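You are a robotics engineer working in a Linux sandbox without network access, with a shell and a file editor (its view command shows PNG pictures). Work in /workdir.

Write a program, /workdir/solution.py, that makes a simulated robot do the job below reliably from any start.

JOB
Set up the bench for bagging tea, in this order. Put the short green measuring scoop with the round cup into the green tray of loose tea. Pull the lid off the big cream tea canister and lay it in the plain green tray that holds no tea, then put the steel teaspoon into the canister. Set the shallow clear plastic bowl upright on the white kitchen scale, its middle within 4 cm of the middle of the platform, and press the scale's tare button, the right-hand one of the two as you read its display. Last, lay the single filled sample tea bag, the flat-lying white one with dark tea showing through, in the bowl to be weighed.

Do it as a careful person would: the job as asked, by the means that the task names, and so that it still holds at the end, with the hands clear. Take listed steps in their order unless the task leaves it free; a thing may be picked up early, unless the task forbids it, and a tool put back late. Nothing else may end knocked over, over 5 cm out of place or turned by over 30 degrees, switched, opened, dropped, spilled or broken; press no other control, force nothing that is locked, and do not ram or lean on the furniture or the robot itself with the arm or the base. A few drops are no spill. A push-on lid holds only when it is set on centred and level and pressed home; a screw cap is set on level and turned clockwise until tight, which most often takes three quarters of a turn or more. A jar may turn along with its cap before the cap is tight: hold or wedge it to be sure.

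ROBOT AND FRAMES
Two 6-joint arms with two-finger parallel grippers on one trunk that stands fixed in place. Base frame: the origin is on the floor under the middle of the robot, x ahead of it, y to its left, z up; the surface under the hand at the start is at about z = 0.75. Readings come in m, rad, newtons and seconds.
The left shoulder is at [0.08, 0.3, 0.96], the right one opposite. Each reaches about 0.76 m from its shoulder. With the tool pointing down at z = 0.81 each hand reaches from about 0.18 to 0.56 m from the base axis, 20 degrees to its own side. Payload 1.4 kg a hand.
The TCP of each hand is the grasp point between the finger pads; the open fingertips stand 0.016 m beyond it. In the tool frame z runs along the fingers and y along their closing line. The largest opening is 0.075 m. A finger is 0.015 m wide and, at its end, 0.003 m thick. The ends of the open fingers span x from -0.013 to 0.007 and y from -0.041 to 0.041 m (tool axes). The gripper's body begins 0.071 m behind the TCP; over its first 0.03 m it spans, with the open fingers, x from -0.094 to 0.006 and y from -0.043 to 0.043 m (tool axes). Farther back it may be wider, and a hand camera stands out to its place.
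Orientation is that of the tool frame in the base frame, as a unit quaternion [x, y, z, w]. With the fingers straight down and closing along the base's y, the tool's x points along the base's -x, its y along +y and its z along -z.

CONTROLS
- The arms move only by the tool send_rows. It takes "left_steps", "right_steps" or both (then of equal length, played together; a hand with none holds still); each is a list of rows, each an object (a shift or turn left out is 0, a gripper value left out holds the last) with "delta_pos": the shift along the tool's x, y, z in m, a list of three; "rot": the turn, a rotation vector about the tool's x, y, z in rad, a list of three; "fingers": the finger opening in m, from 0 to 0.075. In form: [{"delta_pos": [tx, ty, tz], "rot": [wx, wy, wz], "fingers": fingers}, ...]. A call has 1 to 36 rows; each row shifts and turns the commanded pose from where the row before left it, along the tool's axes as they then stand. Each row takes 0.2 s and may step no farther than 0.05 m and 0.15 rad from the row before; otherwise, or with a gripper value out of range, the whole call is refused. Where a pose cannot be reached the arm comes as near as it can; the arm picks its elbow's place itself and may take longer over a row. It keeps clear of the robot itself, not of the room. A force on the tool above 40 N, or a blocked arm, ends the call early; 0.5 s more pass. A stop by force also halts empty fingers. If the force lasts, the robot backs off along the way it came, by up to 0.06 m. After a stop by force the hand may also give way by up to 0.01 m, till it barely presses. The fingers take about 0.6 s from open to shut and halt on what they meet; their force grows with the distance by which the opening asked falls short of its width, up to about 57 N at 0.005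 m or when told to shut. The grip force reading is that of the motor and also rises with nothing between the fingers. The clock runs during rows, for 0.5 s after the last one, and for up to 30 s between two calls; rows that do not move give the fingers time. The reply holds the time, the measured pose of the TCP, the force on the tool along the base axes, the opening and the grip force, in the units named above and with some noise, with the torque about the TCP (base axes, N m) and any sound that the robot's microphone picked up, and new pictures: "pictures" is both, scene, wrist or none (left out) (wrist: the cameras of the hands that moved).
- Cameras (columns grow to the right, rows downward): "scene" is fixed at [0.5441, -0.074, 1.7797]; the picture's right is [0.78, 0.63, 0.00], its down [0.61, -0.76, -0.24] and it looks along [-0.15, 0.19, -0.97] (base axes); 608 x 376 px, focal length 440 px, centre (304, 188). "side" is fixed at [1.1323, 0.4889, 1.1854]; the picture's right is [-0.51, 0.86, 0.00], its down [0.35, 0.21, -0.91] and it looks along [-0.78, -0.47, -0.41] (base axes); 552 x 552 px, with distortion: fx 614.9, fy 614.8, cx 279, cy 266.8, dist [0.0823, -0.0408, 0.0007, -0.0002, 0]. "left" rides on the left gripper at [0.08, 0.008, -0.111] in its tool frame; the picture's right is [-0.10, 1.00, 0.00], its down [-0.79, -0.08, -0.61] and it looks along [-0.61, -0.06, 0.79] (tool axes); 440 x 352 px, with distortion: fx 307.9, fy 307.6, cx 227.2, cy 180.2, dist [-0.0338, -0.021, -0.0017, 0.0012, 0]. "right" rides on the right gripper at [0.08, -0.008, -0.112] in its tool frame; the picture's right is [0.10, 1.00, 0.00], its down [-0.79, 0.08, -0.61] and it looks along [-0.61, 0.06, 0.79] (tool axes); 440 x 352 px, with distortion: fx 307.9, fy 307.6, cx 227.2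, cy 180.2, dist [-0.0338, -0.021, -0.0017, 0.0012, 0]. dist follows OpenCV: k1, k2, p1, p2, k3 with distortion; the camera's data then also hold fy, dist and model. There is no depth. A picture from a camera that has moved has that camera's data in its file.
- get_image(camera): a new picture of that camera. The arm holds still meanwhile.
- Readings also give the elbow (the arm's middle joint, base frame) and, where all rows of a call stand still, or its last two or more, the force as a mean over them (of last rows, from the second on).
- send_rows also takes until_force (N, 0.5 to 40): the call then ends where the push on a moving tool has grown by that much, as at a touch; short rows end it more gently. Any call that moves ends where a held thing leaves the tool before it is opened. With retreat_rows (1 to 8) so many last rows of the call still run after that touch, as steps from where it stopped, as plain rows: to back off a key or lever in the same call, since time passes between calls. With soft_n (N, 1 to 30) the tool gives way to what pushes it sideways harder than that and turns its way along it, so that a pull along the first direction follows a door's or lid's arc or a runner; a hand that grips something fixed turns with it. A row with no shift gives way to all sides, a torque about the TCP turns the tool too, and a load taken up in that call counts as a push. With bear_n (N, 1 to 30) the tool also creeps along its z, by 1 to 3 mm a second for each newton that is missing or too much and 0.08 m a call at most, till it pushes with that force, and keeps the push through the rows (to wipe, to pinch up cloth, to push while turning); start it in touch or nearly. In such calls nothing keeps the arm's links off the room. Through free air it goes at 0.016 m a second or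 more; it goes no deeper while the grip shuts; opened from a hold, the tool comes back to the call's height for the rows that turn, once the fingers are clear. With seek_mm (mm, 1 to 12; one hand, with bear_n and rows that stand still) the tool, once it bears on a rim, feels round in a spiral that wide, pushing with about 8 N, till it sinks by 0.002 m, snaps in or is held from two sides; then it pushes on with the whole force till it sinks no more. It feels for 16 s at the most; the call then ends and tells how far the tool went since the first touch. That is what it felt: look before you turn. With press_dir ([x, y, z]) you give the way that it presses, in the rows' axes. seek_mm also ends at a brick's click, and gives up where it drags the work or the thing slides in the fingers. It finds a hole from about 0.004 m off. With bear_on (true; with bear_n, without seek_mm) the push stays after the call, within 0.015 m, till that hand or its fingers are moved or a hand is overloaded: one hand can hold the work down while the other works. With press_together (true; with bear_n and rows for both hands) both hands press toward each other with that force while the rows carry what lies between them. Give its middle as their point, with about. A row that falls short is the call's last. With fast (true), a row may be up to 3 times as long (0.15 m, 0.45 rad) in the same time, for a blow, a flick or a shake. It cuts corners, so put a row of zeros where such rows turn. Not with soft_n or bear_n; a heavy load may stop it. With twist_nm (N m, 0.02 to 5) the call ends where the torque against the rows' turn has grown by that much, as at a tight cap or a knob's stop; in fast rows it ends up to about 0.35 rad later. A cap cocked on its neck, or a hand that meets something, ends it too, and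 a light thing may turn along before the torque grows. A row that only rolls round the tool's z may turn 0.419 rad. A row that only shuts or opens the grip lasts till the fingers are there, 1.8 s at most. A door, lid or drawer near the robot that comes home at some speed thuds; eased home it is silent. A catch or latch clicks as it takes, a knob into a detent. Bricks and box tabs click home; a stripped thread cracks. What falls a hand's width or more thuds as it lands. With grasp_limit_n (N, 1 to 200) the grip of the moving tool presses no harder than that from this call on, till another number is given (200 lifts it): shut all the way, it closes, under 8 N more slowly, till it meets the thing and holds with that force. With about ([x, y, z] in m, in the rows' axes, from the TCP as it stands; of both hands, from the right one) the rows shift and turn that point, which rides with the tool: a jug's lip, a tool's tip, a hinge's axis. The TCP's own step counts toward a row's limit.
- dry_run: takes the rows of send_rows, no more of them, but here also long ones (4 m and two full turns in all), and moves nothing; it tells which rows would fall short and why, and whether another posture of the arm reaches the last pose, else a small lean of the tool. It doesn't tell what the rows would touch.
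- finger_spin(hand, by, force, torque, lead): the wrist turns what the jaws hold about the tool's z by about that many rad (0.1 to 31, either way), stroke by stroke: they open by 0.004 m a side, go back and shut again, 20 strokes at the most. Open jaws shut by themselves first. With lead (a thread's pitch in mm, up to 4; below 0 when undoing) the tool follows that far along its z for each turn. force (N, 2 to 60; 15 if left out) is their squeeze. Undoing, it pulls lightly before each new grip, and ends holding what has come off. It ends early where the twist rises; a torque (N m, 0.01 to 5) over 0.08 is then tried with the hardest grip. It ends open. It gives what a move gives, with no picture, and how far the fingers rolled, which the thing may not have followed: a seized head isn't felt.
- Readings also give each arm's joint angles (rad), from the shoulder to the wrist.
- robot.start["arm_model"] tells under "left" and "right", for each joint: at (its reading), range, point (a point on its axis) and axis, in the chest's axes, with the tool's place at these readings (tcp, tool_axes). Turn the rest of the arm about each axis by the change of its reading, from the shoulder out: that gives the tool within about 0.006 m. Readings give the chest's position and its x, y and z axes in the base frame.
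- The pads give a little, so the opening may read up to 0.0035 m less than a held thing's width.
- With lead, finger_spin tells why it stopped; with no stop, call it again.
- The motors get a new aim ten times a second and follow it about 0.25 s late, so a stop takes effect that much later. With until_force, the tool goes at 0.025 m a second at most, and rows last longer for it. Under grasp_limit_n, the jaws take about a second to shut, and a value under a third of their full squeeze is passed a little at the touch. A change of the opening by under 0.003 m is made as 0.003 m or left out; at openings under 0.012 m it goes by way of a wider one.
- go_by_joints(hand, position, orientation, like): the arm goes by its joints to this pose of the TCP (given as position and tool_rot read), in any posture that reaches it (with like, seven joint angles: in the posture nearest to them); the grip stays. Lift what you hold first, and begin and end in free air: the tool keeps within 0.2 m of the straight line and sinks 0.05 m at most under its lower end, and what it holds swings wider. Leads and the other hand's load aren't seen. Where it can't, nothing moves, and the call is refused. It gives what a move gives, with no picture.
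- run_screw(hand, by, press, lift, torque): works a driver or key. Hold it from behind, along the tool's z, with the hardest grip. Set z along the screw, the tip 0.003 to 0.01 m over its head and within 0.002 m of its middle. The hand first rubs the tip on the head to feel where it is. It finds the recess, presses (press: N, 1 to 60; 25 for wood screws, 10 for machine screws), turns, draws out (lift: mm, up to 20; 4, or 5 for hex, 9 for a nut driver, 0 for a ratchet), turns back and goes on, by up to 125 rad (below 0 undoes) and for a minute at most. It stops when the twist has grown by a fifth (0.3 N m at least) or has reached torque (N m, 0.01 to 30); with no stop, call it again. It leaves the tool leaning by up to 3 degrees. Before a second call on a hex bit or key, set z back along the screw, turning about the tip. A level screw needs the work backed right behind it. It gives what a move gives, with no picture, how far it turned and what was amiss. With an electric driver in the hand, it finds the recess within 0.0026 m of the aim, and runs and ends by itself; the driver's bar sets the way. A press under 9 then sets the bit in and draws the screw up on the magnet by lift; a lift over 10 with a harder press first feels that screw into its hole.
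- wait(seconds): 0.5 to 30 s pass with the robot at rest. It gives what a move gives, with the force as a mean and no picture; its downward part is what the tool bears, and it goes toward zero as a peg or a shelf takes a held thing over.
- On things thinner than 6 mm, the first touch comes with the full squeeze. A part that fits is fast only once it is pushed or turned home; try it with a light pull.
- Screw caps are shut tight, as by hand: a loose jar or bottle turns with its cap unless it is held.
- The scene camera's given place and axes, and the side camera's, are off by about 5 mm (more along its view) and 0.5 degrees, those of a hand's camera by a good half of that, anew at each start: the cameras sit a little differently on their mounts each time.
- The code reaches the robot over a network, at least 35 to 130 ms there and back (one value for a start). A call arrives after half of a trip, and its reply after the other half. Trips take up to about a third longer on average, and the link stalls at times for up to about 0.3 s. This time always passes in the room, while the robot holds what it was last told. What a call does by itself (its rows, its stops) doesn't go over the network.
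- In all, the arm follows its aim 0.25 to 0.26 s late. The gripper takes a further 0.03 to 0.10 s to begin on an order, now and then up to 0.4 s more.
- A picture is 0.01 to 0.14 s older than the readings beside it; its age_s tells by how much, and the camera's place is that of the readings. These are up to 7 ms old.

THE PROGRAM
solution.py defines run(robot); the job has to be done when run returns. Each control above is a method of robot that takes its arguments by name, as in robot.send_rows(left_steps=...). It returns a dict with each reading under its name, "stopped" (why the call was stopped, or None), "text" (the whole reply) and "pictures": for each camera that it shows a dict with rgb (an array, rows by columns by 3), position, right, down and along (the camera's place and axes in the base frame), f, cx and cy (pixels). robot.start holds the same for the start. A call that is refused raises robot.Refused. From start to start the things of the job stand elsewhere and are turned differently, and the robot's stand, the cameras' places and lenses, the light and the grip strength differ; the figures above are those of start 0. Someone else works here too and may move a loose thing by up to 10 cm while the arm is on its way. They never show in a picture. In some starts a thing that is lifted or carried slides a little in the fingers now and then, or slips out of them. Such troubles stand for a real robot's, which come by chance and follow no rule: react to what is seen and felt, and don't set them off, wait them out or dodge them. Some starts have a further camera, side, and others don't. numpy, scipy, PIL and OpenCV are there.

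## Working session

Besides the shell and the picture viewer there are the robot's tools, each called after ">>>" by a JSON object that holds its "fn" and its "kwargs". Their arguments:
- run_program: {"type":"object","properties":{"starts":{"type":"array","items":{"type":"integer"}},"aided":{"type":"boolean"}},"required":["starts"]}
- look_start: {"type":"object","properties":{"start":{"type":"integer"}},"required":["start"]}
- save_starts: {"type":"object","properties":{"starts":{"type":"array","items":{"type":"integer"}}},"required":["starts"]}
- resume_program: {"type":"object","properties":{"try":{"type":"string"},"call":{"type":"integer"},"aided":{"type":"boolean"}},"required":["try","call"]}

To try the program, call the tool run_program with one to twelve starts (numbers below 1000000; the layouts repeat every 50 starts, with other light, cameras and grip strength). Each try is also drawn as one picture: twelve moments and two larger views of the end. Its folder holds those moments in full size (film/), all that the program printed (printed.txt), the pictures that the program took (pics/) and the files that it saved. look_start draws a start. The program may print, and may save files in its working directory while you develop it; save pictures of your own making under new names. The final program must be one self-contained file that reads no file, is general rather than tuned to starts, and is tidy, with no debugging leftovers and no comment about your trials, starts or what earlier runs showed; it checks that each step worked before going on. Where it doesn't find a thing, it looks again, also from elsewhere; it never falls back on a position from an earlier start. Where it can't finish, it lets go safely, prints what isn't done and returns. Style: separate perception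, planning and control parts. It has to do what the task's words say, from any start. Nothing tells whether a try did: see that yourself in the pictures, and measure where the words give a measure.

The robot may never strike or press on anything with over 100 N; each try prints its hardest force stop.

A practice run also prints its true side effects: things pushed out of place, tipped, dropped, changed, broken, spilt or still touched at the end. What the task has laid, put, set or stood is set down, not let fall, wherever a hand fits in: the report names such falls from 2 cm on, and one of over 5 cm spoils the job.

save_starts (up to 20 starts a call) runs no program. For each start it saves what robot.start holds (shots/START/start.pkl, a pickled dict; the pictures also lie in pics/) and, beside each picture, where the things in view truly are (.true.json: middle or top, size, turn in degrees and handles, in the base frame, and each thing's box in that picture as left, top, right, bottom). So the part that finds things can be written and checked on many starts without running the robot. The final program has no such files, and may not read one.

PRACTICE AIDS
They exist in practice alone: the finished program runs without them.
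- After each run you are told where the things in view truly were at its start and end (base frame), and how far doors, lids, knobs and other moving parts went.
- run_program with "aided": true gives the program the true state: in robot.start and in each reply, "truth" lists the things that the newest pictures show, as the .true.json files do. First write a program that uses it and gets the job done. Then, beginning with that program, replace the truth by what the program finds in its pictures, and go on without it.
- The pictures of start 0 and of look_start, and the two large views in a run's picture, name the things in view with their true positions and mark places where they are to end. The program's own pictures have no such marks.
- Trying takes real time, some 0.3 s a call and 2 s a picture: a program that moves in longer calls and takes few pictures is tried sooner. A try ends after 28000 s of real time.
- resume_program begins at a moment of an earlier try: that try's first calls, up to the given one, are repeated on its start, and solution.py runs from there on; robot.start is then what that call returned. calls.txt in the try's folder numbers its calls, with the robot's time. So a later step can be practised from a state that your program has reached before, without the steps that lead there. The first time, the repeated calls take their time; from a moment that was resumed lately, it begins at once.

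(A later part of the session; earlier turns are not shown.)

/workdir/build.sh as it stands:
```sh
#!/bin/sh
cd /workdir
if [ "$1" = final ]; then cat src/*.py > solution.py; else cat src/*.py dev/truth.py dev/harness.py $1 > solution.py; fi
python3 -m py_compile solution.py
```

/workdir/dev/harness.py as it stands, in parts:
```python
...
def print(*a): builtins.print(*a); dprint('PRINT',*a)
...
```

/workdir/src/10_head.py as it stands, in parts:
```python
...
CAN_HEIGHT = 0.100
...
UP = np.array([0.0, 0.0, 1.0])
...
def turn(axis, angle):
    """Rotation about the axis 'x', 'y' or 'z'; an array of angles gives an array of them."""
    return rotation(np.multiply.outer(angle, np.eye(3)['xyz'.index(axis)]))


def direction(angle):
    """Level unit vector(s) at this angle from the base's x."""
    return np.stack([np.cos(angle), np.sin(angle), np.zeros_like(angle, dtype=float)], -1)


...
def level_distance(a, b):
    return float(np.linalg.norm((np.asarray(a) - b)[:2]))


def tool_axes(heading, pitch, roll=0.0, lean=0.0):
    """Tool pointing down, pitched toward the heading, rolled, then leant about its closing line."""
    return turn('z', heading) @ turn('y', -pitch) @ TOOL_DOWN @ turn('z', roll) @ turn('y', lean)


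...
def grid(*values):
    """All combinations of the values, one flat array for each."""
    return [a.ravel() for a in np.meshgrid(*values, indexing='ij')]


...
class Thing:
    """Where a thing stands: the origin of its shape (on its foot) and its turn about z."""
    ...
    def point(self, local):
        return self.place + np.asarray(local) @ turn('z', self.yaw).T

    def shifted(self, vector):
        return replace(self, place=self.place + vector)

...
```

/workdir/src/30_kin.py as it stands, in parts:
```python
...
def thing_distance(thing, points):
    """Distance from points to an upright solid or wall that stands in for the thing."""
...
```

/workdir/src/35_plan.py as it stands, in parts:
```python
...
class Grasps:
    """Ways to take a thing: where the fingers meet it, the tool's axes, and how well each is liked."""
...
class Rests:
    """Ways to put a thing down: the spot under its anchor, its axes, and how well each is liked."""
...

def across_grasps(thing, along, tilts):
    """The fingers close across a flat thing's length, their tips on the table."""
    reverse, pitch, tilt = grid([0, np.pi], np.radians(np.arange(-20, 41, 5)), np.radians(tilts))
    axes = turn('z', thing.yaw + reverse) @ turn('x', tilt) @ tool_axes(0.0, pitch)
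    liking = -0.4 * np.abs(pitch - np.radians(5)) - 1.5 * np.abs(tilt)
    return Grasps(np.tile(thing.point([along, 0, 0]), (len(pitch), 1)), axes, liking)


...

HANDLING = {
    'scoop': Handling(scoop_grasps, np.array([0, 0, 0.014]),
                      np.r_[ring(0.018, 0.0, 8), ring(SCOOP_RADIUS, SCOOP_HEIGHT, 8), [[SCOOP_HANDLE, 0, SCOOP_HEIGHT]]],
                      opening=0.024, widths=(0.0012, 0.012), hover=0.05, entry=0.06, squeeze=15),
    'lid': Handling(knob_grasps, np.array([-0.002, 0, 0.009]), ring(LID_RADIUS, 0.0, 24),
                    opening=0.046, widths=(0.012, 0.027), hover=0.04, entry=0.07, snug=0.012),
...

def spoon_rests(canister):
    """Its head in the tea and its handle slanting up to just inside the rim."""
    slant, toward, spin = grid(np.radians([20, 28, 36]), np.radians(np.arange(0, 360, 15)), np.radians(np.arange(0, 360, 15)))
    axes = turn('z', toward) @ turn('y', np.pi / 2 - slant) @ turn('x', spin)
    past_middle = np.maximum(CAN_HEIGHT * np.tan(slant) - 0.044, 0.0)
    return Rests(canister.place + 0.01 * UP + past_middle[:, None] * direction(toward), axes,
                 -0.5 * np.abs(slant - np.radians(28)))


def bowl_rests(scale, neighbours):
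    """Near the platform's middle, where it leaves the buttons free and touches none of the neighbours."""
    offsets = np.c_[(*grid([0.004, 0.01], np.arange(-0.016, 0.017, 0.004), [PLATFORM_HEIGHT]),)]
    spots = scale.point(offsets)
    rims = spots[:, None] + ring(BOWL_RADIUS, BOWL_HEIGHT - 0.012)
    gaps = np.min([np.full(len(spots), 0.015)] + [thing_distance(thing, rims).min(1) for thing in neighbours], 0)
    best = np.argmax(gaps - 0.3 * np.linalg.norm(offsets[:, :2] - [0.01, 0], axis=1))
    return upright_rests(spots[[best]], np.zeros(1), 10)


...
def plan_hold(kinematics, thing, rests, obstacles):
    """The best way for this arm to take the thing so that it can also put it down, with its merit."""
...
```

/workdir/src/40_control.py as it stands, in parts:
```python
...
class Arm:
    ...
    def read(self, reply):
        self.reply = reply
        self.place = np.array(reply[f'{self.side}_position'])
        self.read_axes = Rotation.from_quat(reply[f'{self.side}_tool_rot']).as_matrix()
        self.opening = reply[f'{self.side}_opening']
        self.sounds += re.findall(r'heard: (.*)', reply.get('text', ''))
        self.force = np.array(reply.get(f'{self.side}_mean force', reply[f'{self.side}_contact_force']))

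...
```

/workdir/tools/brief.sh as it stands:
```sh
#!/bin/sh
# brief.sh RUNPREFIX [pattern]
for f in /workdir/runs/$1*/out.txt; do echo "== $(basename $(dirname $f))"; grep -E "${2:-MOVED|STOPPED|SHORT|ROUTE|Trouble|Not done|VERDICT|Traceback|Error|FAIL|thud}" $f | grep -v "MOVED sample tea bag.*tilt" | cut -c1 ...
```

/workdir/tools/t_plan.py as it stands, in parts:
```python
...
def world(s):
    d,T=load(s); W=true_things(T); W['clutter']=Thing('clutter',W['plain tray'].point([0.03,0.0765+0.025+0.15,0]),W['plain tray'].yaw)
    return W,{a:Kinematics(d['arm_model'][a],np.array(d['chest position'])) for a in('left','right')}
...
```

```bash
cd /workdir && python3 - <<'EOF'
f='src/35_plan.py'; s=open(f).read()
a=s.index('def across_grasps'); b=s.index('HANDLING = {')
s=s[:a]+'''def across_grasps(thing, alongs, pitches, tilts):
    """The fingers close across a flat thing's length, their tips on the table, at the first of the alongs if they can."""
    along, reverse, pitch, tilt = grid(alongs, [0, np.pi], np.radians(pitches), np.radians(tilts))
    axes = turn('z', thing.yaw + reverse) @ turn('x', tilt) @ tool_axes(0.0, pitch)
    liking = -0.4 * np.abs(pitch - np.radians(5)) - 1.5 * np.abs(tilt) - 10 * np.abs(along - alongs[0])
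    return Grasps(thing.point(along[:, None] * [1, 0, 0]), axes, liking)


def spoon_grasps(spoon, heading):
    return across_grasps(spoon, [-0.036, -0.046], np.arange(-40, 41, 5), [-16, -8, 0, 8, 16])


def bag_grasps(bag, heading):
    return across_grasps(bag, [-0.020], np.arange(-20, 41, 5), [0])


'''+s[b:]
old=s[s.index('def spoon_rests'):s.index('def bowl_rests')]
new='''def spoon_rests(canister):
    """Its head in the tea, as deep as the hand gets it, and its handle slanting up to just inside the rim."""
    height, slant, toward, spin = grid([0.01, 0.02], np.radians([20, 28, 36]), *[np.radians(np.arange(0, 360, 15))] * 2)
    axes = turn('z', toward) @ turn('y', np.pi / 2 - slant) @ turn('x', spin)
    past_middle = np.maximum((CAN_HEIGHT + 0.01 - height) * np.tan(slant) - 0.044, 0.0)
    return Rests(canister.place + height[:, None] * UP + past_middle[:, None] * direction(toward), axes,
                 -0.5 * np.abs(slant - np.radians(28)) - 20 * (height - 0.01))


'''
s=s.replace(old,new); open(f,'w').write(s)
EOF
cat > tools/t_spoonplan.py <<'EOF'
from t_plan import *
rng=np.random.default_rng(0); V=[]
for s in list(range(40))*2:
    W,K=world(s); W['canister']=Thing('open canister',W['canister'].place)
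    for n in('lid','scoop'): del W[n]
    sp=W.pop('spoon'); obs=list(W.values()); edge=W['tea tray'].place[0]-0.305
    for _ in range(200):
        a=rng.uniform(0,6.28); t=sp.shifted(rng.uniform(0.04,0.1)*direction(a)); P=t.point(HANDLING['spoon'].body)
        if t.place[0]>edge+0.02 and min(thing_distance(o,P+[0,0,0.03*(o.kind=='bowl')]).min() for o in obs)>0.012 and level_distance(t.place,W['bowl'].place)>0.08: break
    else: continue
    r=spoon_rests(W['canister']); v=[plan_hold(k,t,r,obs)[0] for k in K.values()]; V.append(max(v))
    if max(v)<-0.8: print(s,t.place,'yaw%.0f'%np.degrees(t.yaw),np.round(v,2))
print(len(V),np.percentile(np.maximum(V,-9),[5,10,25,50,90]))
EOF
cd tools && python3 t_plan.py "[1,3,5,6,14,16,22,25,30]" spoon | cut -c1-150; python3 t_spoonplan.py
```

```text
1 spoon l -0.54 y  74 pit 16 lat  6 roll -53 rm0.42 cl23 | pit 59 lat  6 roll   3 rm0.63 cl15 tilt55 1.0s
3 spoon l -0.71 y   0 pit  6 lat  8 roll  56 rm0.60 cl13 | pit-12 lat-43 roll  73 rm0.78 cl1 tilt54 1.7s
5 spoon r -0.54 y  63 pit 21 lat-28 roll -51 rm0.83 cl24 | pit 27 lat-38 roll  95 rm0.40 cl15 tilt76 0.6s
6 spoon r -0.59 y  83 pit 14 lat-32 roll -65 rm0.76 cl24 | pit 28 lat 38 roll -96 rm0.39 cl15 tilt76 1.1s
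14 spoon r -0.59 y  81 pit 14 lat-32 roll -65 rm0.75 cl16 | pit 29 lat 37 roll -98 rm0.36 cl15 tilt76 1.1s
16 spoon l -0.54 y  82 pit 20 lat-15 roll -36 rm0.47 cl27 | pit 65 lat 63 roll  23 rm0.30 cl9 tilt54 1.0s
22 spoon l -0.58 y   0 pit  4 lat  9 roll-112 rm0.11 cl16 | pit 41 lat 18 roll  20 rm0.57 cl14 tilt54 1.1s
25 spoon l -0.53 y  85 pit 16 lat -5 roll -44 rm0.44 cl27 | pit 71 lat-46 roll -10 rm0.32 cl9 tilt63 0.9s
30 spoon l -0.71 y   0 pit  6 lat  8 roll  52 rm0.84 cl13 | pit-14 lat-42 roll  69 rm0.75 cl1 tilt54 1.4s
5 [ 0.429 -0.2    0.75 ] yaw63 [ -inf -0.83]
6 [ 0.427 -0.132  0.75 ] yaw83 [-1.06  -inf]
11 [ 0.32 -0.17  0.75] yaw62 [-1.03 -1.27]
14 [ 0.441 -0.119  0.75 ] yaw81 [-1.03 -1.59]
30 [0.32  0.003 0.75 ] yaw0 [-inf -inf]
36 [ 0.398 -0.16   0.75 ] yaw83 [-1.18 -0.93]
1 [ 0.468 -0.08   0.75 ] yaw74 [-0.9  -1.45]
3 [ 0.328 -0.064  0.75 ] yaw0 [-0.98  -inf]
6 [ 0.415 -0.122  0.75 ] yaw83 [-0.98 -1.27]
14 [ 0.438 -0.121  0.75 ] yaw81 [-1.03 -1.68]
36 [ 0.395 -0.165  0.75 ] yaw83 [-1.24 -1.06]
79 [-1.03  -0.942 -0.685 -0.521 -0.214]
```

```bash
cd /workdir/tools && python3 t_plan.py "range(40)" scoop,lid,bowl,tare,bag > /tmp/pl.txt; for k in scoop lid bowl tare bag; do grep " $k " /tmp/pl.txt | sort -k4 -g | sed -n '1,3p;20p' | cut -c1-140; done; grep NONE /tmp/pl.txt; cd .. && ./build.sh
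```

```text
5 scoop l -1.53 y-123 pit 30 lat 12 roll  89 rm0.45 cl3 | pit 36 lat  7 roll  57 rm0.42 cl5 tilt16 0.1s
19 scoop l -1.51 y-123 pit 30 lat 15 roll  76 rm0.37 cl2 | pit 42 lat 15 roll  54 rm0.45 cl10 tilt16 0.1s
20 scoop l -1.45 y-123 pit 30 lat 12 roll  89 rm0.45 cl3 | pit 36 lat  7 roll  57 rm0.43 cl7 tilt16 0.1s
37 scoop l -0.19 y-123 pit 23 lat 17 roll  76 rm0.63 cl19 | pit 24 lat 15 roll  71 rm0.63 cl18 tilt0 0.1s
2 lid l -0.36 y   0 pit 40 lat -0 roll  -0 rm0.81 cl33 | pit 41 lat -7 roll  39 rm0.60 cl13 tilt30 0.4s
19 lid l -0.34 y   0 pit 40 lat -0 roll  -0 rm0.89 cl33 | pit 34 lat  1 roll  51 rm0.51 cl13 tilt30 0.5s
12 lid l -0.32 y   0 pit 40 lat -0 roll  -0 rm0.80 cl33 | pit 37 lat -7 roll  39 rm0.66 cl12 tilt30 0.4s
29 lid l -0.20 y   0 pit 40 lat -0 roll  -0 rm0.58 cl33 | pit 35 lat 29 roll -11 rm0.66 cl15 tilt30 0.4s
12 bowl r -0.04 y   0 pit 22 lat 12 roll  89 rm0.50 cl40 | pit 24 lat  7 roll  78 rm0.70 cl17 tilt0 0.2s
13 bowl r -0.04 y   0 pit 22 lat 12 roll  89 rm0.50 cl40 | pit 24 lat  7 roll  78 rm0.70 cl17 tilt0 0.2s
2 bowl r -0.04 y   0 pit 22 lat 12 roll  89 rm0.50 cl40 | pit 24 lat  7 roll  78 rm0.70 cl17 tilt0 0.2s
26 bowl r -0.03 y   0 pit 22 lat-12 roll -89 rm0.50 cl40 | pit 22 lat 13 roll -34 rm0.81 cl17 tilt0 0.2s
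1 tare r -0.37 pit 20 lat  1 roll -41 rm0.47 cl20
21 tare r -0.37 pit 20 lat  1 roll -41 rm0.47 cl20
35 tare r -0.37 pit 20 lat  1 roll -41 rm0.47 cl20
26 tare r -0.27 pit  5 lat  0 roll -55 rm0.68 cl17
1 bag r -0.71 y   0 pit 38 lat 13 roll  15 rm0.60 cl23 | pit 40 lat -1 roll  -1 rm0.48 cl3 tilt0 0.0s
21 bag r -0.71 y   0 pit 38 lat 13 roll  15 rm0.60 cl23 | pit 40 lat -1 roll  -1 rm0.48 cl3 tilt0 0.1s
35 bag r -0.71 y   0 pit 38 lat 13 roll  15 rm0.60 cl23 | pit 40 lat -1 roll  -1 rm0.48 cl3 tilt0 0.0s
27 bag r -0.48 y   0 pit 30 lat  5 roll   9 rm0.51 cl27 | pit 28 lat 11 roll  20 rm0.62 cl7 tilt0 0.1s
```

>>> {"fn": "run_program", "kwargs": {"starts": [1,3,5,6,10,11,12,13,14,19], "aided": true}}

```text
start 1: the program ran to its end; ended at 357 s after 312 calls; force stops 0; side effects: none; picture: runs/014_start1/film.png
truly, at the start (base frame, m): measuring scoop middle [0.685, 0.278, 0.767], turned -123.0 degrees; tea tray middle [0.702, 0.12, 0.78], turned -88.0 degrees; stock canister middle [0.47, 0.27, 0.8], turned -90.0 degrees; spare tray top [0.691, 0.286, 0.754], turned -87.0 degrees; teaspoon middle [0.427, -0.067, 0.757], turned 74.0 degrees; weighing bowl middle [0.47, 0.1, 0.769], turned -90.0 degrees; scale platform top [0.629, -0.064, 0.782], turned -90.0 degrees; tare button middle [0.539, -0.051, 0.772], slid to -0.0 (shut 0.0, open 0.002); sample tea bag middle [0.44, -0.2, 0.757], turned -90.0 degrees; lid middle [0.47, 0.27, 0.858], turned -90.0 degrees; empty tea bag middle [0.567, -0.208, 0.754]; empty tea bag middle [0.577, -0.206, 0.758]; empty tea bag middle [0.576, -0.202, 0.756]; empty tea bag middle [0.584, -0.212, 0.756]; empty tea bag middle [0.587, -0.216, 0.757]; filled tea bag middle [0.603, 0.423, 0.825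], turned -89.0 degrees
truly, at the end (base frame, m): measuring scoop middle [0.633, 0.123, 0.784], turned 163.0 degrees; tea tray middle [0.702, 0.12, 0.78], turned -89.0 degrees; stock canister middle [0.469, 0.27, 0.8], turned -90.0 degrees; spare tray top [0.691, 0.286, 0.754], turned -87.0 degrees; teaspoon middle [0.449, 0.256, 0.813], turned 55.0 degrees; weighing bowl middle [0.648, -0.048, 0.801], turned -108.0 degrees; scale platform top [0.629, -0.064, 0.782], turned -90.0 degrees; tare button middle [0.539, -0.051, 0.772], slid to -0.0 (shut 0.0, open 0.002); sample tea bag middle [0.646, -0.05, 0.794]; empty tea bag middle [0.567, -0.212, 0.752]; empty tea bag middle [0.577, -0.208, 0.758]; empty tea bag middle [0.576, -0.204, 0.756]; empty tea bag middle [0.584, -0.214, 0.756]; empty tea bag middle [0.587, -0.218, 0.757]; filled tea bag middle [0.61, 0.5, 0.825], turned -89.0 degrees; filled tea bag middle [0.603, 0.423, 0.825], turned -89.0 degrees
truly, parts that move: tare button slides from 0 (shut) to 2 (open) mm: -0 at the start, -0 to 1.5 on the way, -0 at the end; power button slides from 0 (shut) to 2 (open) mm: -0 at the start, -0 to -0 on the way, -0 at the end
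Trouble: the fingers missed the spoon.
Trouble: the fingers missed the spoon.
The bench is set up.

start 3: the program ran to its end; ended at 279 s after 244 calls; force stops 0; side effects: none; picture: runs/014_start3/film.png
truly, at the start (base frame, m): measuring scoop middle [0.585, 0.228, 0.767], turned -123.0 degrees; tea tray middle [0.602, 0.07, 0.78], turned -88.0 degrees; stock canister middle [0.345, 0.241, 0.8], turned 88.0 degrees; spare tray top [0.591, 0.236, 0.754], turned -87.0 degrees; teaspoon middle [0.35, -0.1, 0.757], turned 0.0 degrees; weighing bowl middle [0.37, 0.05, 0.769], turned -90.0 degrees; scale platform top [0.529, -0.114, 0.782], turned -90.0 degrees; tare button middle [0.439, -0.101, 0.772], slid to -0.0 (shut 0.0, open 0.002); sample tea bag middle [0.34, -0.25, 0.757], turned -90.0 degrees; lid middle [0.345, 0.241, 0.858], turned 88.0 degrees; filled tea bag middle [0.503, 0.373, 0.825], turned -89.0 degrees; empty tea bag middle [0.467, -0.258, 0.754]; empty tea bag middle [0.477, -0.256, 0.758]; empty tea bag middle [0.476, -0.252, 0.756]; empty tea bag middle [0.487, -0.266, 0.757]; empty tea bag middle [0.484, -0.262, 0.756]
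truly, at the end (base frame, m): measuring scoop middle [0.538, 0.079, 0.781], turned -146.0 degrees; tea tray middle [0.598, 0.075, 0.78], turned -90.0 degrees; stock canister middle [0.344, 0.241, 0.8], turned 88.0 degrees; spare tray top [0.594, 0.231, 0.754], turned -89.0 degrees; teaspoon middle [0.351, 0.224, 0.817], turned 72.0 degrees; weighing bowl middle [0.546, -0.096, 0.801], turned -174.0 degrees; scale platform top [0.529, -0.114, 0.782], turned -90.0 degrees; tare button middle [0.439, -0.101, 0.772], slid to -0.0 (shut 0.0, open 0.002); sample tea bag middle [0.549, -0.094, 0.794]; empty tea bag middle [0.467, -0.258, 0.754]; empty tea bag middle [0.477, -0.256, 0.758]; empty tea bag middle [0.476, -0.252, 0.756]; empty tea bag middle [0.484, -0.262, 0.756]; empty tea bag middle [0.487, -0.266, 0.757]; filled tea bag middle [0.51, 0.45, 0.825], turned -89.0 degrees; filled tea bag middle [0.517, 0.524, 0.826], turned -89.0 degrees
truly, parts that move: tare button slides from 0 (shut) to 2 (open) mm: -0 at the start, -0 to 1.5 on the way, -0 at the end; power button slides from 0 (shut) to 2 (open) mm: -0 at the start, -0 to -0 on the way, -0 at the end
The bench is set up.

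start 5: the program ran to its end; ended at 281 s after 247 calls; force stops 0; side effects: none; picture: runs/014_start5/film.png
truly, at the start (base frame, m): measuring scoop middle [0.685, 0.178, 0.767], turned -123.0 degrees; tea tray middle [0.702, 0.02, 0.78], turned -88.0 degrees; stock canister middle [0.468, 0.158, 0.8], turned -179.0 degrees; spare tray top [0.691, 0.186, 0.754], turned -87.0 degrees; teaspoon middle [0.437, -0.16, 0.757], turned 63.0 degrees; weighing bowl middle [0.47, 0.0, 0.769], turned -90.0 degrees; scale platform top [0.629, -0.164, 0.782], turned -90.0 degrees; tare button middle [0.539, -0.151, 0.772], slid to -0.0 (shut 0.0, open 0.002); sample tea bag middle [0.44, -0.3, 0.757], turned -90.0 degrees; lid middle [0.468, 0.158, 0.858], turned -179.0 degrees; empty tea bag middle [0.567, -0.308, 0.754]; empty tea bag middle [0.576, -0.302, 0.756]; empty tea bag middle [0.577, -0.306, 0.758]; filled tea bag middle [0.603, 0.323, 0.825], turned -89.0 degrees; empty tea bag middle [0.587, -0.316, 0.757]; filled tea bag middle [0.623, 0.324, 0.825], turned -90.0 degrees
truly, at the end (base frame, m): measuring scoop middle [0.632, 0.014, 0.785], turned -159.0 degrees; tea tray middle [0.702, 0.02, 0.78], turned -89.0 degrees; stock canister middle [0.467, 0.158, 0.8], turned -180.0 degrees; spare tray top [0.692, 0.186, 0.754], turned -87.0 degrees; teaspoon middle [0.448, 0.133, 0.817], turned 53.0 degrees; weighing bowl middle [0.64, -0.146, 0.801], turned -102.0 degrees; scale platform top [0.629, -0.164, 0.782], turned -90.0 degrees; tare button middle [0.539, -0.151, 0.772], slid to -0.0 (shut 0.0, open 0.002); sample tea bag middle [0.645, -0.145, 0.795]; empty tea bag middle [0.567, -0.308, 0.751]; empty tea bag middle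 [0.577, -0.306, 0.758]; empty tea bag middle [0.576, -0.302, 0.756]; empty tea bag middle [0.587, -0.316, 0.757]; power button middle [0.545, -0.131, 0.772], slid to -0.0 (shut 0.0, open 0.002); pink basket middle [0.647, -0.312, 0.786], turned -91.0 degrees
truly, parts that move: tare button slides from 0 (shut) to 2 (open) mm: -0 at the start, -0 to 1.5 on the way, -0 at the end; power button slides from 0 (shut) to 2 (open) mm: -0 at the start, -0 to -0 on the way, -0 at the end
The bench is set up.

start 6: the program ran to its end; ended at 278 s after 246 calls; force stops 0; side effects: none; picture: runs/014_start6/film.png
truly, at the start (base frame, m): measuring scoop middle [0.635, 0.228, 0.767], turned -123.0 degrees; tea tray middle [0.652, 0.07, 0.78], turned -88.0 degrees; stock canister middle [0.4, 0.211, 0.8], turned 99.0 degrees; spare tray top [0.641, 0.236, 0.754], turned -87.0 degrees; teaspoon middle [0.367, -0.116, 0.757], turned 83.0 degrees; weighing bowl middle [0.42, 0.05, 0.769], turned -90.0 degrees; scale platform top [0.579, -0.114, 0.782], turned -90.0 degrees; tare button middle [0.489, -0.101, 0.772], slid to -0.0 (shut 0.0, open 0.002); sample tea bag middle [0.39, -0.25, 0.757], turned -90.0 degrees; lid middle [0.4, 0.211, 0.858], turned 99.0 degrees; empty tea bag middle [0.517, -0.258, 0.754]; empty tea bag middle [0.527, -0.256, 0.758]; empty tea bag middle [0.526, -0.252, 0.756]; filled tea bag middle [0.553, 0.373, 0.825], turned -89.0 degrees; empty tea bag middle [0.537, -0.266, 0.757]; filled tea bag middle [0.573, 0.374, 0.825], turned -90.0 degrees
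truly, at the end (base frame, m): measuring scoop middle [0.583, 0.068, 0.783], turned -167.0 degrees; tea tray middle [0.652, 0.07, 0.78], turned -89.0 degrees; stock canister middle [0.4, 0.211, 0.8], turned 99.0 degrees; spare tray top [0.641, 0.236, 0.754], turned -87.0 degrees; teaspoon middle [0.41, 0.187, 0.815], turned 95.0 degrees; weighing bowl middle [0.589, -0.099, 0.801], turned -158.0 degrees; scale platform top [0.579, -0.114, 0.782], turned -90.0 degrees; tare button middle [0.489, -0.101, 0.772], slid to -0.0 (shut 0.0, open 0.002); sample tea bag middle [0.592, -0.099, 0.794]; empty tea bag middle [0.517, -0.258, 0.754]; empty tea bag middle [0.527, -0.256, 0.758]; empty tea bag middle [0.526, -0.252, 0.756]; empty tea bag middle [0.537, -0.266, 0.757]; filled tea bag middle [0.56, 0.45, 0.825], turned -89.0 degrees; filled tea bag middle [0.567, 0.524, 0.826], turned -89.0 degrees; pink basket middle [0.597, -0.262, 0.786], turned -91.0 degrees
truly, parts that move: tare button slides from 0 (shut) to 2 (open) mm: -0 at the start, -0 to 1.5 on the way, -0 at the end; power button slides from 0 (shut) to 2 (open) mm: -0 at the start, -0 to -0 on the way, -0 at the end
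The bench is set up.

start 10: the program ran to its end; ended at 273 s after 244 calls; force stops 0; side effects: none; picture: runs/014_start10/film.png
truly, at the start (base frame, m): measuring scoop middle [0.635, 0.228, 0.767], turned -123.0 degrees; tea tray middle [0.652, 0.07, 0.78], turned -88.0 degrees; stock canister middle [0.413, 0.224, 0.8], turned 95.0 degrees; spare tray top [0.641, 0.236, 0.754], turned -87.0 degrees; teaspoon middle [0.4, -0.1, 0.757], turned 0.0 degrees; weighing bowl middle [0.42, 0.05, 0.769], turned -90.0 degrees; scale platform top [0.579, -0.114, 0.782], turned -90.0 degrees; tare button middle [0.489, -0.101, 0.772], slid to -0.0 (shut 0.0, open 0.002); sample tea bag middle [0.39, -0.25, 0.757], turned -90.0 degrees; lid middle [0.413, 0.224, 0.858], turned 95.0 degrees; empty tea bag middle [0.517, -0.258, 0.754]; empty tea bag middle [0.526, -0.263, 0.755]; empty tea bag middle [0.527, -0.256, 0.758]; empty tea bag middle [0.526, -0.252, 0.756]; filled tea bag middle [0.553, 0.373, 0.825], turned -89.0 degrees; empty tea bag middle [0.534, -0.262, 0.756]
truly, at the end (base frame, m): measuring scoop middle [0.589, 0.07, 0.785], turned -151.0 degrees; tea tray middle [0.652, 0.07, 0.78], turned -89.0 degrees; stock canister middle [0.412, 0.224, 0.8], turned 95.0 degrees; spare tray top [0.641, 0.237, 0.754], turned -87.0 degrees; teaspoon middle [0.409, 0.207, 0.81], turned 73.0 degrees; weighing bowl middle [0.59, -0.092, 0.801], turned -110.0 degrees; scale platform top [0.579, -0.114, 0.782], turned -90.0 degrees; tare button middle [0.489, -0.101, 0.772], slid to -0.0 (shut 0.0, open 0.002); sample tea bag middle [0.591, -0.093, 0.794]; empty tea bag middle [0.517, -0.258, 0.754]; empty tea bag middle [0.526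, -0.263, 0.755]; empty tea bag middle [0.527, -0.256, 0.758]; empty tea bag middle [0.526, -0.252, 0.756]; empty tea bag middle [0.534, -0.262, 0.756]; empty tea bag middle [0.537, -0.266, 0.757]; filled tea bag middle [0.56, 0.45, 0.825], turned -89.0 degrees
truly, parts that move: tare button slides from 0 (shut) to 2 (open) mm: -0 at the start, -0 to 1.5 on the way, -0 at the end; power button slides from 0 (shut) to 2 (open) mm: -0 at the start, -0 to -0 on the way, -0 at the end
The bench is set up.

start 11: the program ran to its end; ended at 334 s after 246 calls; force stops 0; side effects: none; picture: runs/014_start11/film.png
truly, at the start (base frame, m): measuring scoop middle [0.585, 0.228, 0.767], turned -123.0 degrees; tea tray middle [0.602, 0.07, 0.78], turned -88.0 degrees; stock canister middle [0.353, 0.217, 0.8], turned 172.0 degrees; spare tray top [0.591, 0.236, 0.754], turned -87.0 degrees; teaspoon middle [0.329, -0.114, 0.757], turned 62.0 degrees; weighing bowl middle [0.37, 0.05, 0.769], turned -90.0 degrees; scale platform top [0.529, -0.114, 0.782], turned -90.0 degrees; tare button middle [0.439, -0.101, 0.772], slid to -0.0 (shut 0.0, open 0.002); sample tea bag middle [0.34, -0.25, 0.757], turned -90.0 degrees; lid middle [0.353, 0.217, 0.858], turned 172.0 degrees; empty tea bag middle [0.467, -0.258, 0.754]; filled tea bag middle [0.503, 0.373, 0.825], turned -89.0 degrees; empty tea bag middle [0.477, -0.256, 0.758]; empty tea bag middle [0.476, -0.263, 0.755]; empty tea bag middle [0.476, -0.252, 0.756]; empty tea bag middle [0.487, -0.266, 0.757]
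truly, at the end (base frame, m): measuring scoop middle [0.531, 0.064, 0.781], turned -148.0 degrees; tea tray middle [0.602, 0.07, 0.78], turned -89.0 degrees; stock canister middle [0.352, 0.217, 0.8], turned 171.0 degrees; spare tray top [0.591, 0.236, 0.754], turned -87.0 degrees; teaspoon middle [0.319, 0.219, 0.818], turned -26.0 degrees; weighing bowl middle [0.37, 0.05, 0.769], turned -90.0 degrees; scale platform top [0.529, -0.114, 0.782], turned -90.0 degrees; tare button middle [0.439, -0.101, 0.772], slid to -0.0 (shut 0.0, open 0.002); sample tea bag middle [0.34, -0.25, 0.757], turned -90.0 degrees; empty tea bag middle [0.467, -0.258, 0.754]; empty tea bag middle [0.476, -0.263, 0.755]; empty tea bag middle [0.477, -0.256, 0.758]; empty tea bag middle [0.476, -0.252, 0.756]; empty tea bag middle [0.484, -0.262, 0.756]; empty tea bag middle [0.487, -0.266, 0.757]; filled tea bag middle [0.51, 0.45, 0.825], turned -89.0 degrees
truly, parts that move: tare button slides from 0 (shut) to 2 (open) mm: -0 at the start, -0 to -0 on the way, -0 at the end; power button slides from 0 (shut) to 2 (open) mm: -0 at the start, -0 to -0 on the way, -0 at the end
Trouble: the left arm was stopped: stopped in row 3 (left hand): the held thing left the tool; the commanded pose is now the measured one.
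Trouble: the hand has lost what it held.
Trouble: the spoon was not found.
Trouble: the spoon was not found.
Trouble: the spoon was not found.
Trouble: the spoon was not found.
Not done: put the teaspoon into the canister; set the bowl on the scale; press the tare button; lay the sample bag in the bowl.

start 12: the program ran to its end; ended at 272 s after 239 calls; force stops 0; side effects: none; picture: runs/014_start12/film.png
truly, at the start (base frame, m): measuring scoop middle [0.685, 0.228, 0.767], turned -123.0 degrees; tea tray middle [0.702, 0.07, 0.78], turned -88.0 degrees; stock canister middle [0.441, 0.214, 0.8], turned -169.0 degrees; spare tray top [0.691, 0.236, 0.754], turned -87.0 degrees; teaspoon middle [0.45, -0.1, 0.757], turned 0.0 degrees; weighing bowl middle [0.47, 0.05, 0.769], turned -90.0 degrees; scale platform top [0.629, -0.114, 0.782], turned -90.0 degrees; tare button middle [0.539, -0.101, 0.772], slid to -0.0 (shut 0.0, open 0.002); sample tea bag middle [0.44, -0.25, 0.757], turned -90.0 degrees; lid middle [0.441, 0.214, 0.858], turned -169.0 degrees; empty tea bag middle [0.567, -0.258, 0.754]; empty tea bag middle [0.577, -0.256, 0.758]; empty tea bag middle [0.576, -0.252, 0.756]; empty tea bag middle [0.584, -0.262, 0.756]; empty tea bag middle [0.587, -0.266, 0.757]; filled tea bag middle [0.603, 0.373, 0.825], turned -89.0 degrees
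truly, at the end (base frame, m): measuring scoop middle [0.613, 0.055, 0.795], turned -168.0 degrees; tea tray middle [0.703, 0.07, 0.78], turned -88.0 degrees; stock canister middle [0.441, 0.214, 0.8], turned -170.0 degrees; spare tray top [0.686, 0.239, 0.754], turned -88.0 degrees; teaspoon middle [0.452, 0.238, 0.814], turned -117.0 degrees; weighing bowl middle [0.64, -0.093, 0.801], turned -107.0 degrees; scale platform top [0.629, -0.114, 0.782], turned -90.0 degrees; tare button middle [0.539, -0.101, 0.772], slid to -0.0 (shut 0.0, open 0.002); sample tea bag middle [0.648, -0.101, 0.795]; empty tea bag middle [0.567, -0.259, 0.75]; empty tea bag middle [0.577, -0.256, 0.758]; empty tea bag middle [0.576, -0.252, 0.756]; empty tea bag middle [0.584, -0.262, 0.756]; empty tea bag middle [0.587, -0.266, 0.757]; power button middle [0.545, -0.081, 0.772], slid to -0.0 (shut 0.0, open 0.002); filled tea bag middle [0.61, 0.45, 0.825], turned -89.0 degrees
truly, parts that move: tare button slides from 0 (shut) to 2 (open) mm: -0 at the start, -0 to 1.5 on the way, -0 at the end; power button slides from 0 (shut) to 2 (open) mm: -0 at the start, -0 to -0 on the way, -0 at the end
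The bench is set up.

start 13: the program ran to its end; ended at 353 s after 306 calls; force stops 0; side effects: none; picture: runs/014_start13/film.png
truly, at the start (base frame, m): measuring scoop middle [0.685, 0.228, 0.767], turned -123.0 degrees; tea tray middle [0.702, 0.07, 0.78], turned -88.0 degrees; stock canister middle [0.446, 0.235, 0.8], turned -89.0 degrees; spare tray top [0.691, 0.236, 0.754], turned -87.0 degrees; teaspoon middle [0.454, -0.121, 0.757], turned 94.0 degrees; weighing bowl middle [0.47, 0.05, 0.769], turned -90.0 degrees; scale platform top [0.629, -0.114, 0.782], turned -90.0 degrees; tare button middle [0.539, -0.101, 0.772], slid to -0.0 (shut 0.0, open 0.002); sample tea bag middle [0.44, -0.25, 0.757], turned -90.0 degrees; lid middle [0.446, 0.235, 0.858], turned -89.0 degrees; empty tea bag middle [0.567, -0.258, 0.754]; empty tea bag middle [0.576, -0.263, 0.755]; empty tea bag middle [0.577, -0.256, 0.758]; empty tea bag middle [0.576, -0.252, 0.756]; empty tea bag middle [0.584, -0.262, 0.756]; empty tea bag middle [0.587, -0.266, 0.757]
truly, at the end (base frame, m): measuring scoop middle [0.628, 0.077, 0.786], turned -176.0 degrees; tea tray middle [0.702, 0.07, 0.78], turned -89.0 degrees; stock canister middle [0.446, 0.235, 0.8], turned -89.0 degrees; spare tray top [0.69, 0.244, 0.754], turned -88.0 degrees; teaspoon middle [0.428, 0.219, 0.815], turned 55.0 degrees; weighing bowl middle [0.642, -0.099, 0.801], turned -105.0 degrees; scale platform top [0.629, -0.114, 0.782], turned -90.0 degrees; tare button middle [0.539, -0.101, 0.772], slid to -0.0 (shut 0.0, open 0.002); sample tea bag middle [0.647, -0.097, 0.794]; empty tea bag middle [0.567, -0.258, 0.754]; empty tea bag middle [0.576, -0.263,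 0.755]; empty tea bag middle [0.577, -0.256, 0.758]; empty tea bag middle [0.576, -0.252, 0.756]; empty tea bag middle [0.584, -0.262, 0.756]; empty tea bag middle [0.587, -0.266, 0.757]; filled tea bag middle [0.61, 0.45, 0.825], turned -89.0 degrees
truly, parts that move: tare button slides from 0 (shut) to 2 (open) mm: -0 at the start, -0 to 1.5 on the way, -0 at the end; power button slides from 0 (shut) to 2 (open) mm: -0 at the start, -0 to -0 on the way, -0 at the end
Trouble: the fingers missed the spoon.
Trouble: the fingers missed the spoon.
The bench is set up.

start 14: the program ran to its end; ended at 315 s after 271 calls; force stops 0; side effects: none; picture: runs/014_start14/film.png
truly, at the start (base frame, m): measuring scoop middle [0.635, 0.228, 0.767], turned -123.0 degrees; tea tray middle [0.652, 0.07, 0.78], turned -88.0 degrees; stock canister middle [0.414, 0.207, 0.8], turned 96.0 degrees; spare tray top [0.641, 0.236, 0.754], turned -87.0 degrees; teaspoon middle [0.372, -0.124, 0.757], turned 81.0 degrees; weighing bowl middle [0.42, 0.05, 0.769], turned -90.0 degrees; scale platform top [0.579, -0.114, 0.782], turned -90.0 degrees; tare button middle [0.489, -0.101, 0.772], slid to -0.0 (shut 0.0, open 0.002); sample tea bag middle [0.39, -0.25, 0.757], turned -90.0 degrees; lid middle [0.414, 0.207, 0.858], turned 96.0 degrees; empty tea bag middle [0.517, -0.258, 0.754]; empty tea bag middle [0.527, -0.256, 0.758]; empty tea bag middle [0.526, -0.252, 0.756]; filled tea bag middle [0.553, 0.373, 0.825], turned -89.0 degrees; empty tea bag middle [0.537, -0.266, 0.757]; filled tea bag middle [0.573, 0.374, 0.825], turned -90.0 degrees
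truly, at the end (base frame, m): measuring scoop middle [0.587, 0.073, 0.776], turned -169.0 degrees; tea tray middle [0.651, 0.072, 0.78], turned -89.0 degrees; stock canister middle [0.414, 0.207, 0.8], turned 96.0 degrees; spare tray top [0.641, 0.237, 0.754], turned -87.0 degrees; teaspoon middle [0.387, 0.22, 0.823], turned -7.0 degrees; weighing bowl middle [0.59, -0.096, 0.801], turned -101.0 degrees; scale platform top [0.579, -0.114, 0.782], turned -90.0 degrees; tare button middle [0.489, -0.101, 0.772], slid to -0.0 (shut 0.0, open 0.002); sample tea bag middle [0.593, -0.095, 0.794]; empty tea bag middle [0.517, -0.259, 0.75]; empty tea bag middle [0.527, -0.256, 0.758]; empty tea bag middle [0.526, -0.252, 0.756]; empty tea bag middle [0.537, -0.266, 0.757]; filled tea bag middle [0.553, 0.373, 0.825], turned -89.0 degrees; pink basket middle [0.597, -0.262, 0.786], turned -91.0 degrees; filled tea bag middle [0.573, 0.374, 0.825], turned -90.0 degrees
truly, parts that move: tare button slides from 0 (shut) to 2 (open) mm: -0 at the start, -0 to 1.5 on the way, -0 at the end; power button slides from 0 (shut) to 2 (open) mm: -0 at the start, -0 to -0 on the way, -0 at the end
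Trouble: the fingers missed the spoon.
The bench is set up.

start 19: the program ran to its end; ended at 282 s after 254 calls; force stops 0; side effects: none; picture: runs/014_start19/film.png
truly, at the start (base frame, m): measuring scoop middle [0.685, 0.178, 0.767], turned -123.0 degrees; tea tray middle [0.702, 0.02, 0.78], turned -88.0 degrees; stock canister middle [0.456, 0.184, 0.8], turned -173.0 degrees; spare tray top [0.691, 0.186, 0.754], turned -87.0 degrees; teaspoon middle [0.45, -0.15, 0.757], turned 0.0 degrees; weighing bowl middle [0.47, 0.0, 0.769], turned -90.0 degrees; scale platform top [0.629, -0.164, 0.782], turned -90.0 degrees; tare button middle [0.539, -0.151, 0.772], slid to -0.0 (shut 0.0, open 0.002); sample tea bag middle [0.44, -0.3, 0.757], turned -90.0 degrees; lid middle [0.456, 0.184, 0.858], turned -173.0 degrees; empty tea bag middle [0.567, -0.308, 0.754]; empty tea bag middle [0.576, -0.302, 0.756]; empty tea bag middle [0.577, -0.306, 0.758]; filled tea bag middle [0.603, 0.323, 0.825], turned -89.0 degrees; empty tea bag middle [0.587, -0.316, 0.757]; filled tea bag middle [0.623, 0.324, 0.825], turned -90.0 degrees
truly, at the end (base frame, m): measuring scoop middle [0.632, 0.021, 0.784], turned -172.0 degrees; tea tray middle [0.702, 0.02, 0.78], turned -88.0 degrees; stock canister middle [0.455, 0.184, 0.8], turned -173.0 degrees; spare tray top [0.691, 0.187, 0.754], turned -87.0 degrees; teaspoon middle [0.458, 0.151, 0.818], turned 84.0 degrees; weighing bowl middle [0.638, -0.147, 0.801], turned -87.0 degrees; scale platform top [0.629, -0.164, 0.782], turned -90.0 degrees; tare button middle [0.539, -0.151, 0.772], slid to -0.0 (shut 0.0, open 0.002); sample tea bag middle [0.643, -0.147, 0.794]; empty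 tea bag middle [0.577, -0.306, 0.758]; empty tea bag middle [0.576, -0.302, 0.756]; empty tea bag middle [0.587, -0.316, 0.757]; power button middle [0.545, -0.131, 0.772], slid to -0.0 (shut 0.0, open 0.002); pink basket middle [0.647, -0.312, 0.786], turned -91.0 degrees; filled tea bag middle [0.617, 0.474, 0.826], turned -89.0 degrees; filled tea bag middle [0.61, 0.4, 0.825], turned -89.0 degrees
truly, parts that move: tare button slides from 0 (shut) to 2 (open) mm: -0 at the start, -0 to 1.5 on the way, -0 at the end; power button slides from 0 (shut) to 2 (open) mm: -0 at the start, -0 to -0 on the way, -0 at the end
The bench is set up.
```

```bash
cd /workdir && tools/brief.sh 014 "MOVED|STOPPED|SHORT|ROUTE|Trouble|VERDICT|Traceback|Error| [lr] .*FAIL|thud" 150 | grep -v "spoon q0.*FAIL" | head -70
```

```text
== 014_start1
[112|127s] PRINT Trouble: the fingers missed the spoon.
[138|163s] PRINT Trouble: the fingers missed the spoon.
[187|224s] MOVED teaspoon [440 261 822] -> [447 255 816] tilt 131 hands [ 221  500 1000] [383 220 967]
[312|357s] VERDICT ok bowl 25 scoop tilt 12 bag 3 shifts {}
== 014_start10
[223|251s] STOPPED stopped in row 3 (right hand): the held thing left the tool; the commanded pose is now the measured one
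[237|263s] MOVED weighing bowl [591 -98 801] -> [590 -92 801] tilt 0 hands [ 221  499 1000] [564 -88 810]
[244|273s] VERDICT ok bowl 25 scoop tilt 8 bag 1 shifts {}
== 014_start11
[110|126s] STOPPED stopped in row 3 (left hand): the held thing left the tool; the commanded pose is now the measured one
[111|127s] PRINT Trouble: the left arm was stopped: stopped in row 3 (left hand): the held thing left the tool; the commanded pose is now the measured
[141|170s] PRINT Trouble: the hand has lost what it held.
[168|214s] PRINT Trouble: the spoon was not found.
[193|252s] PRINT Trouble: the spoon was not found.
[218|291s] PRINT Trouble: the spoon was not found.
[243|330s] PRINT Trouble: the spoon was not found.
[246|334s] VERDICT FAILED ['bowl', 'tare', 'bag'] bowl 228 scoop tilt 7 bag 301 shifts {}
== 014_start12
[80|90s] MOVED spare tray [691 236 754] -> [686 240 754] tilt None hands [618 254 811] [ 260 -341  999]
[103|119s] MOVED measuring scoop [609  55 801] -> [613  54 796] tilt 4 hands [411 -91 763] [ 260 -341  999]
[232|261s] MOVED weighing bowl [ 640 -101  801] -> [640 -91 801] tilt 0 hands [221 500 998] [ 620 -102  810]
[239|272s] VERDICT ok bowl 24 scoop tilt 3 bag 11 shifts {'spare tray': 5}
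== 014_start13
[87|95s] MOVED spare tray [691 236 754] -> [690 244 754] tilt None hands [641 260 812] [ 259 -339  996]
[118|133s] PRINT Trouble: the fingers missed the spoon.
[146|167s] PRINT Trouble: the fingers missed the spoon.
[306|352s] VERDICT ok bowl 20 scoop tilt 15 bag 5 shifts {'spare tray': 8}
== 014_start14
[11|19s] MOVED measuring scoop [635 228 767] -> [582 234 767] tilt 0 hands [618 243 837] [ 261 -338  999]
[12|21s] MOVED measuring scoop [582 234 767] -> [572 235 767] tilt 0 hands [620 243 831] [ 261 -338  999]
[13|22s]    conf#4 l scoop q0.32 FAIL [635 246 753] yaw-121 err [57  2 -1] 4 tw [ 0. -0.  0.]
[110|128s] PRINT Trouble: the fingers missed the spoon.
[271|315s] VERDICT ok bowl 21 scoop tilt 7 bag 3 shifts {}
== 014_start19
[254|282s] VERDICT ok bowl 19 scoop tilt 12 bag 5 shifts {}
== 014_start3
[41|47s] MOVED tea tray [602  70 780] -> [598  75 780] tilt 0 hands [524  78 798] [ 259 -341 1000]
[74|85s] MOVED spare tray [591 236 754] -> [593 230 754] tilt None hands [582 200 840] [ 260 -341 1000]
[152|182s] MOVED teaspoon [351 220 822] -> [351 224 817] tilt 48 hands [ 220  497 1002] [472 -49 878]
[218|253s] STOPPED stopped in row 3 (right hand): the held thing left the tool; the commanded pose is now the measured one
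[244|278s] VERDICT ok bowl 25 scoop tilt 7 bag 4 shifts {'tea tray': 6, 'spare tray': 5}
== 014_start5
[247|280s] VERDICT ok bowl 21 scoop tilt 17 bag 5 shifts {}
== 014_start6
[246|278s] VERDICT ok bowl 18 scoop tilt 12 bag 3 shifts {}
```

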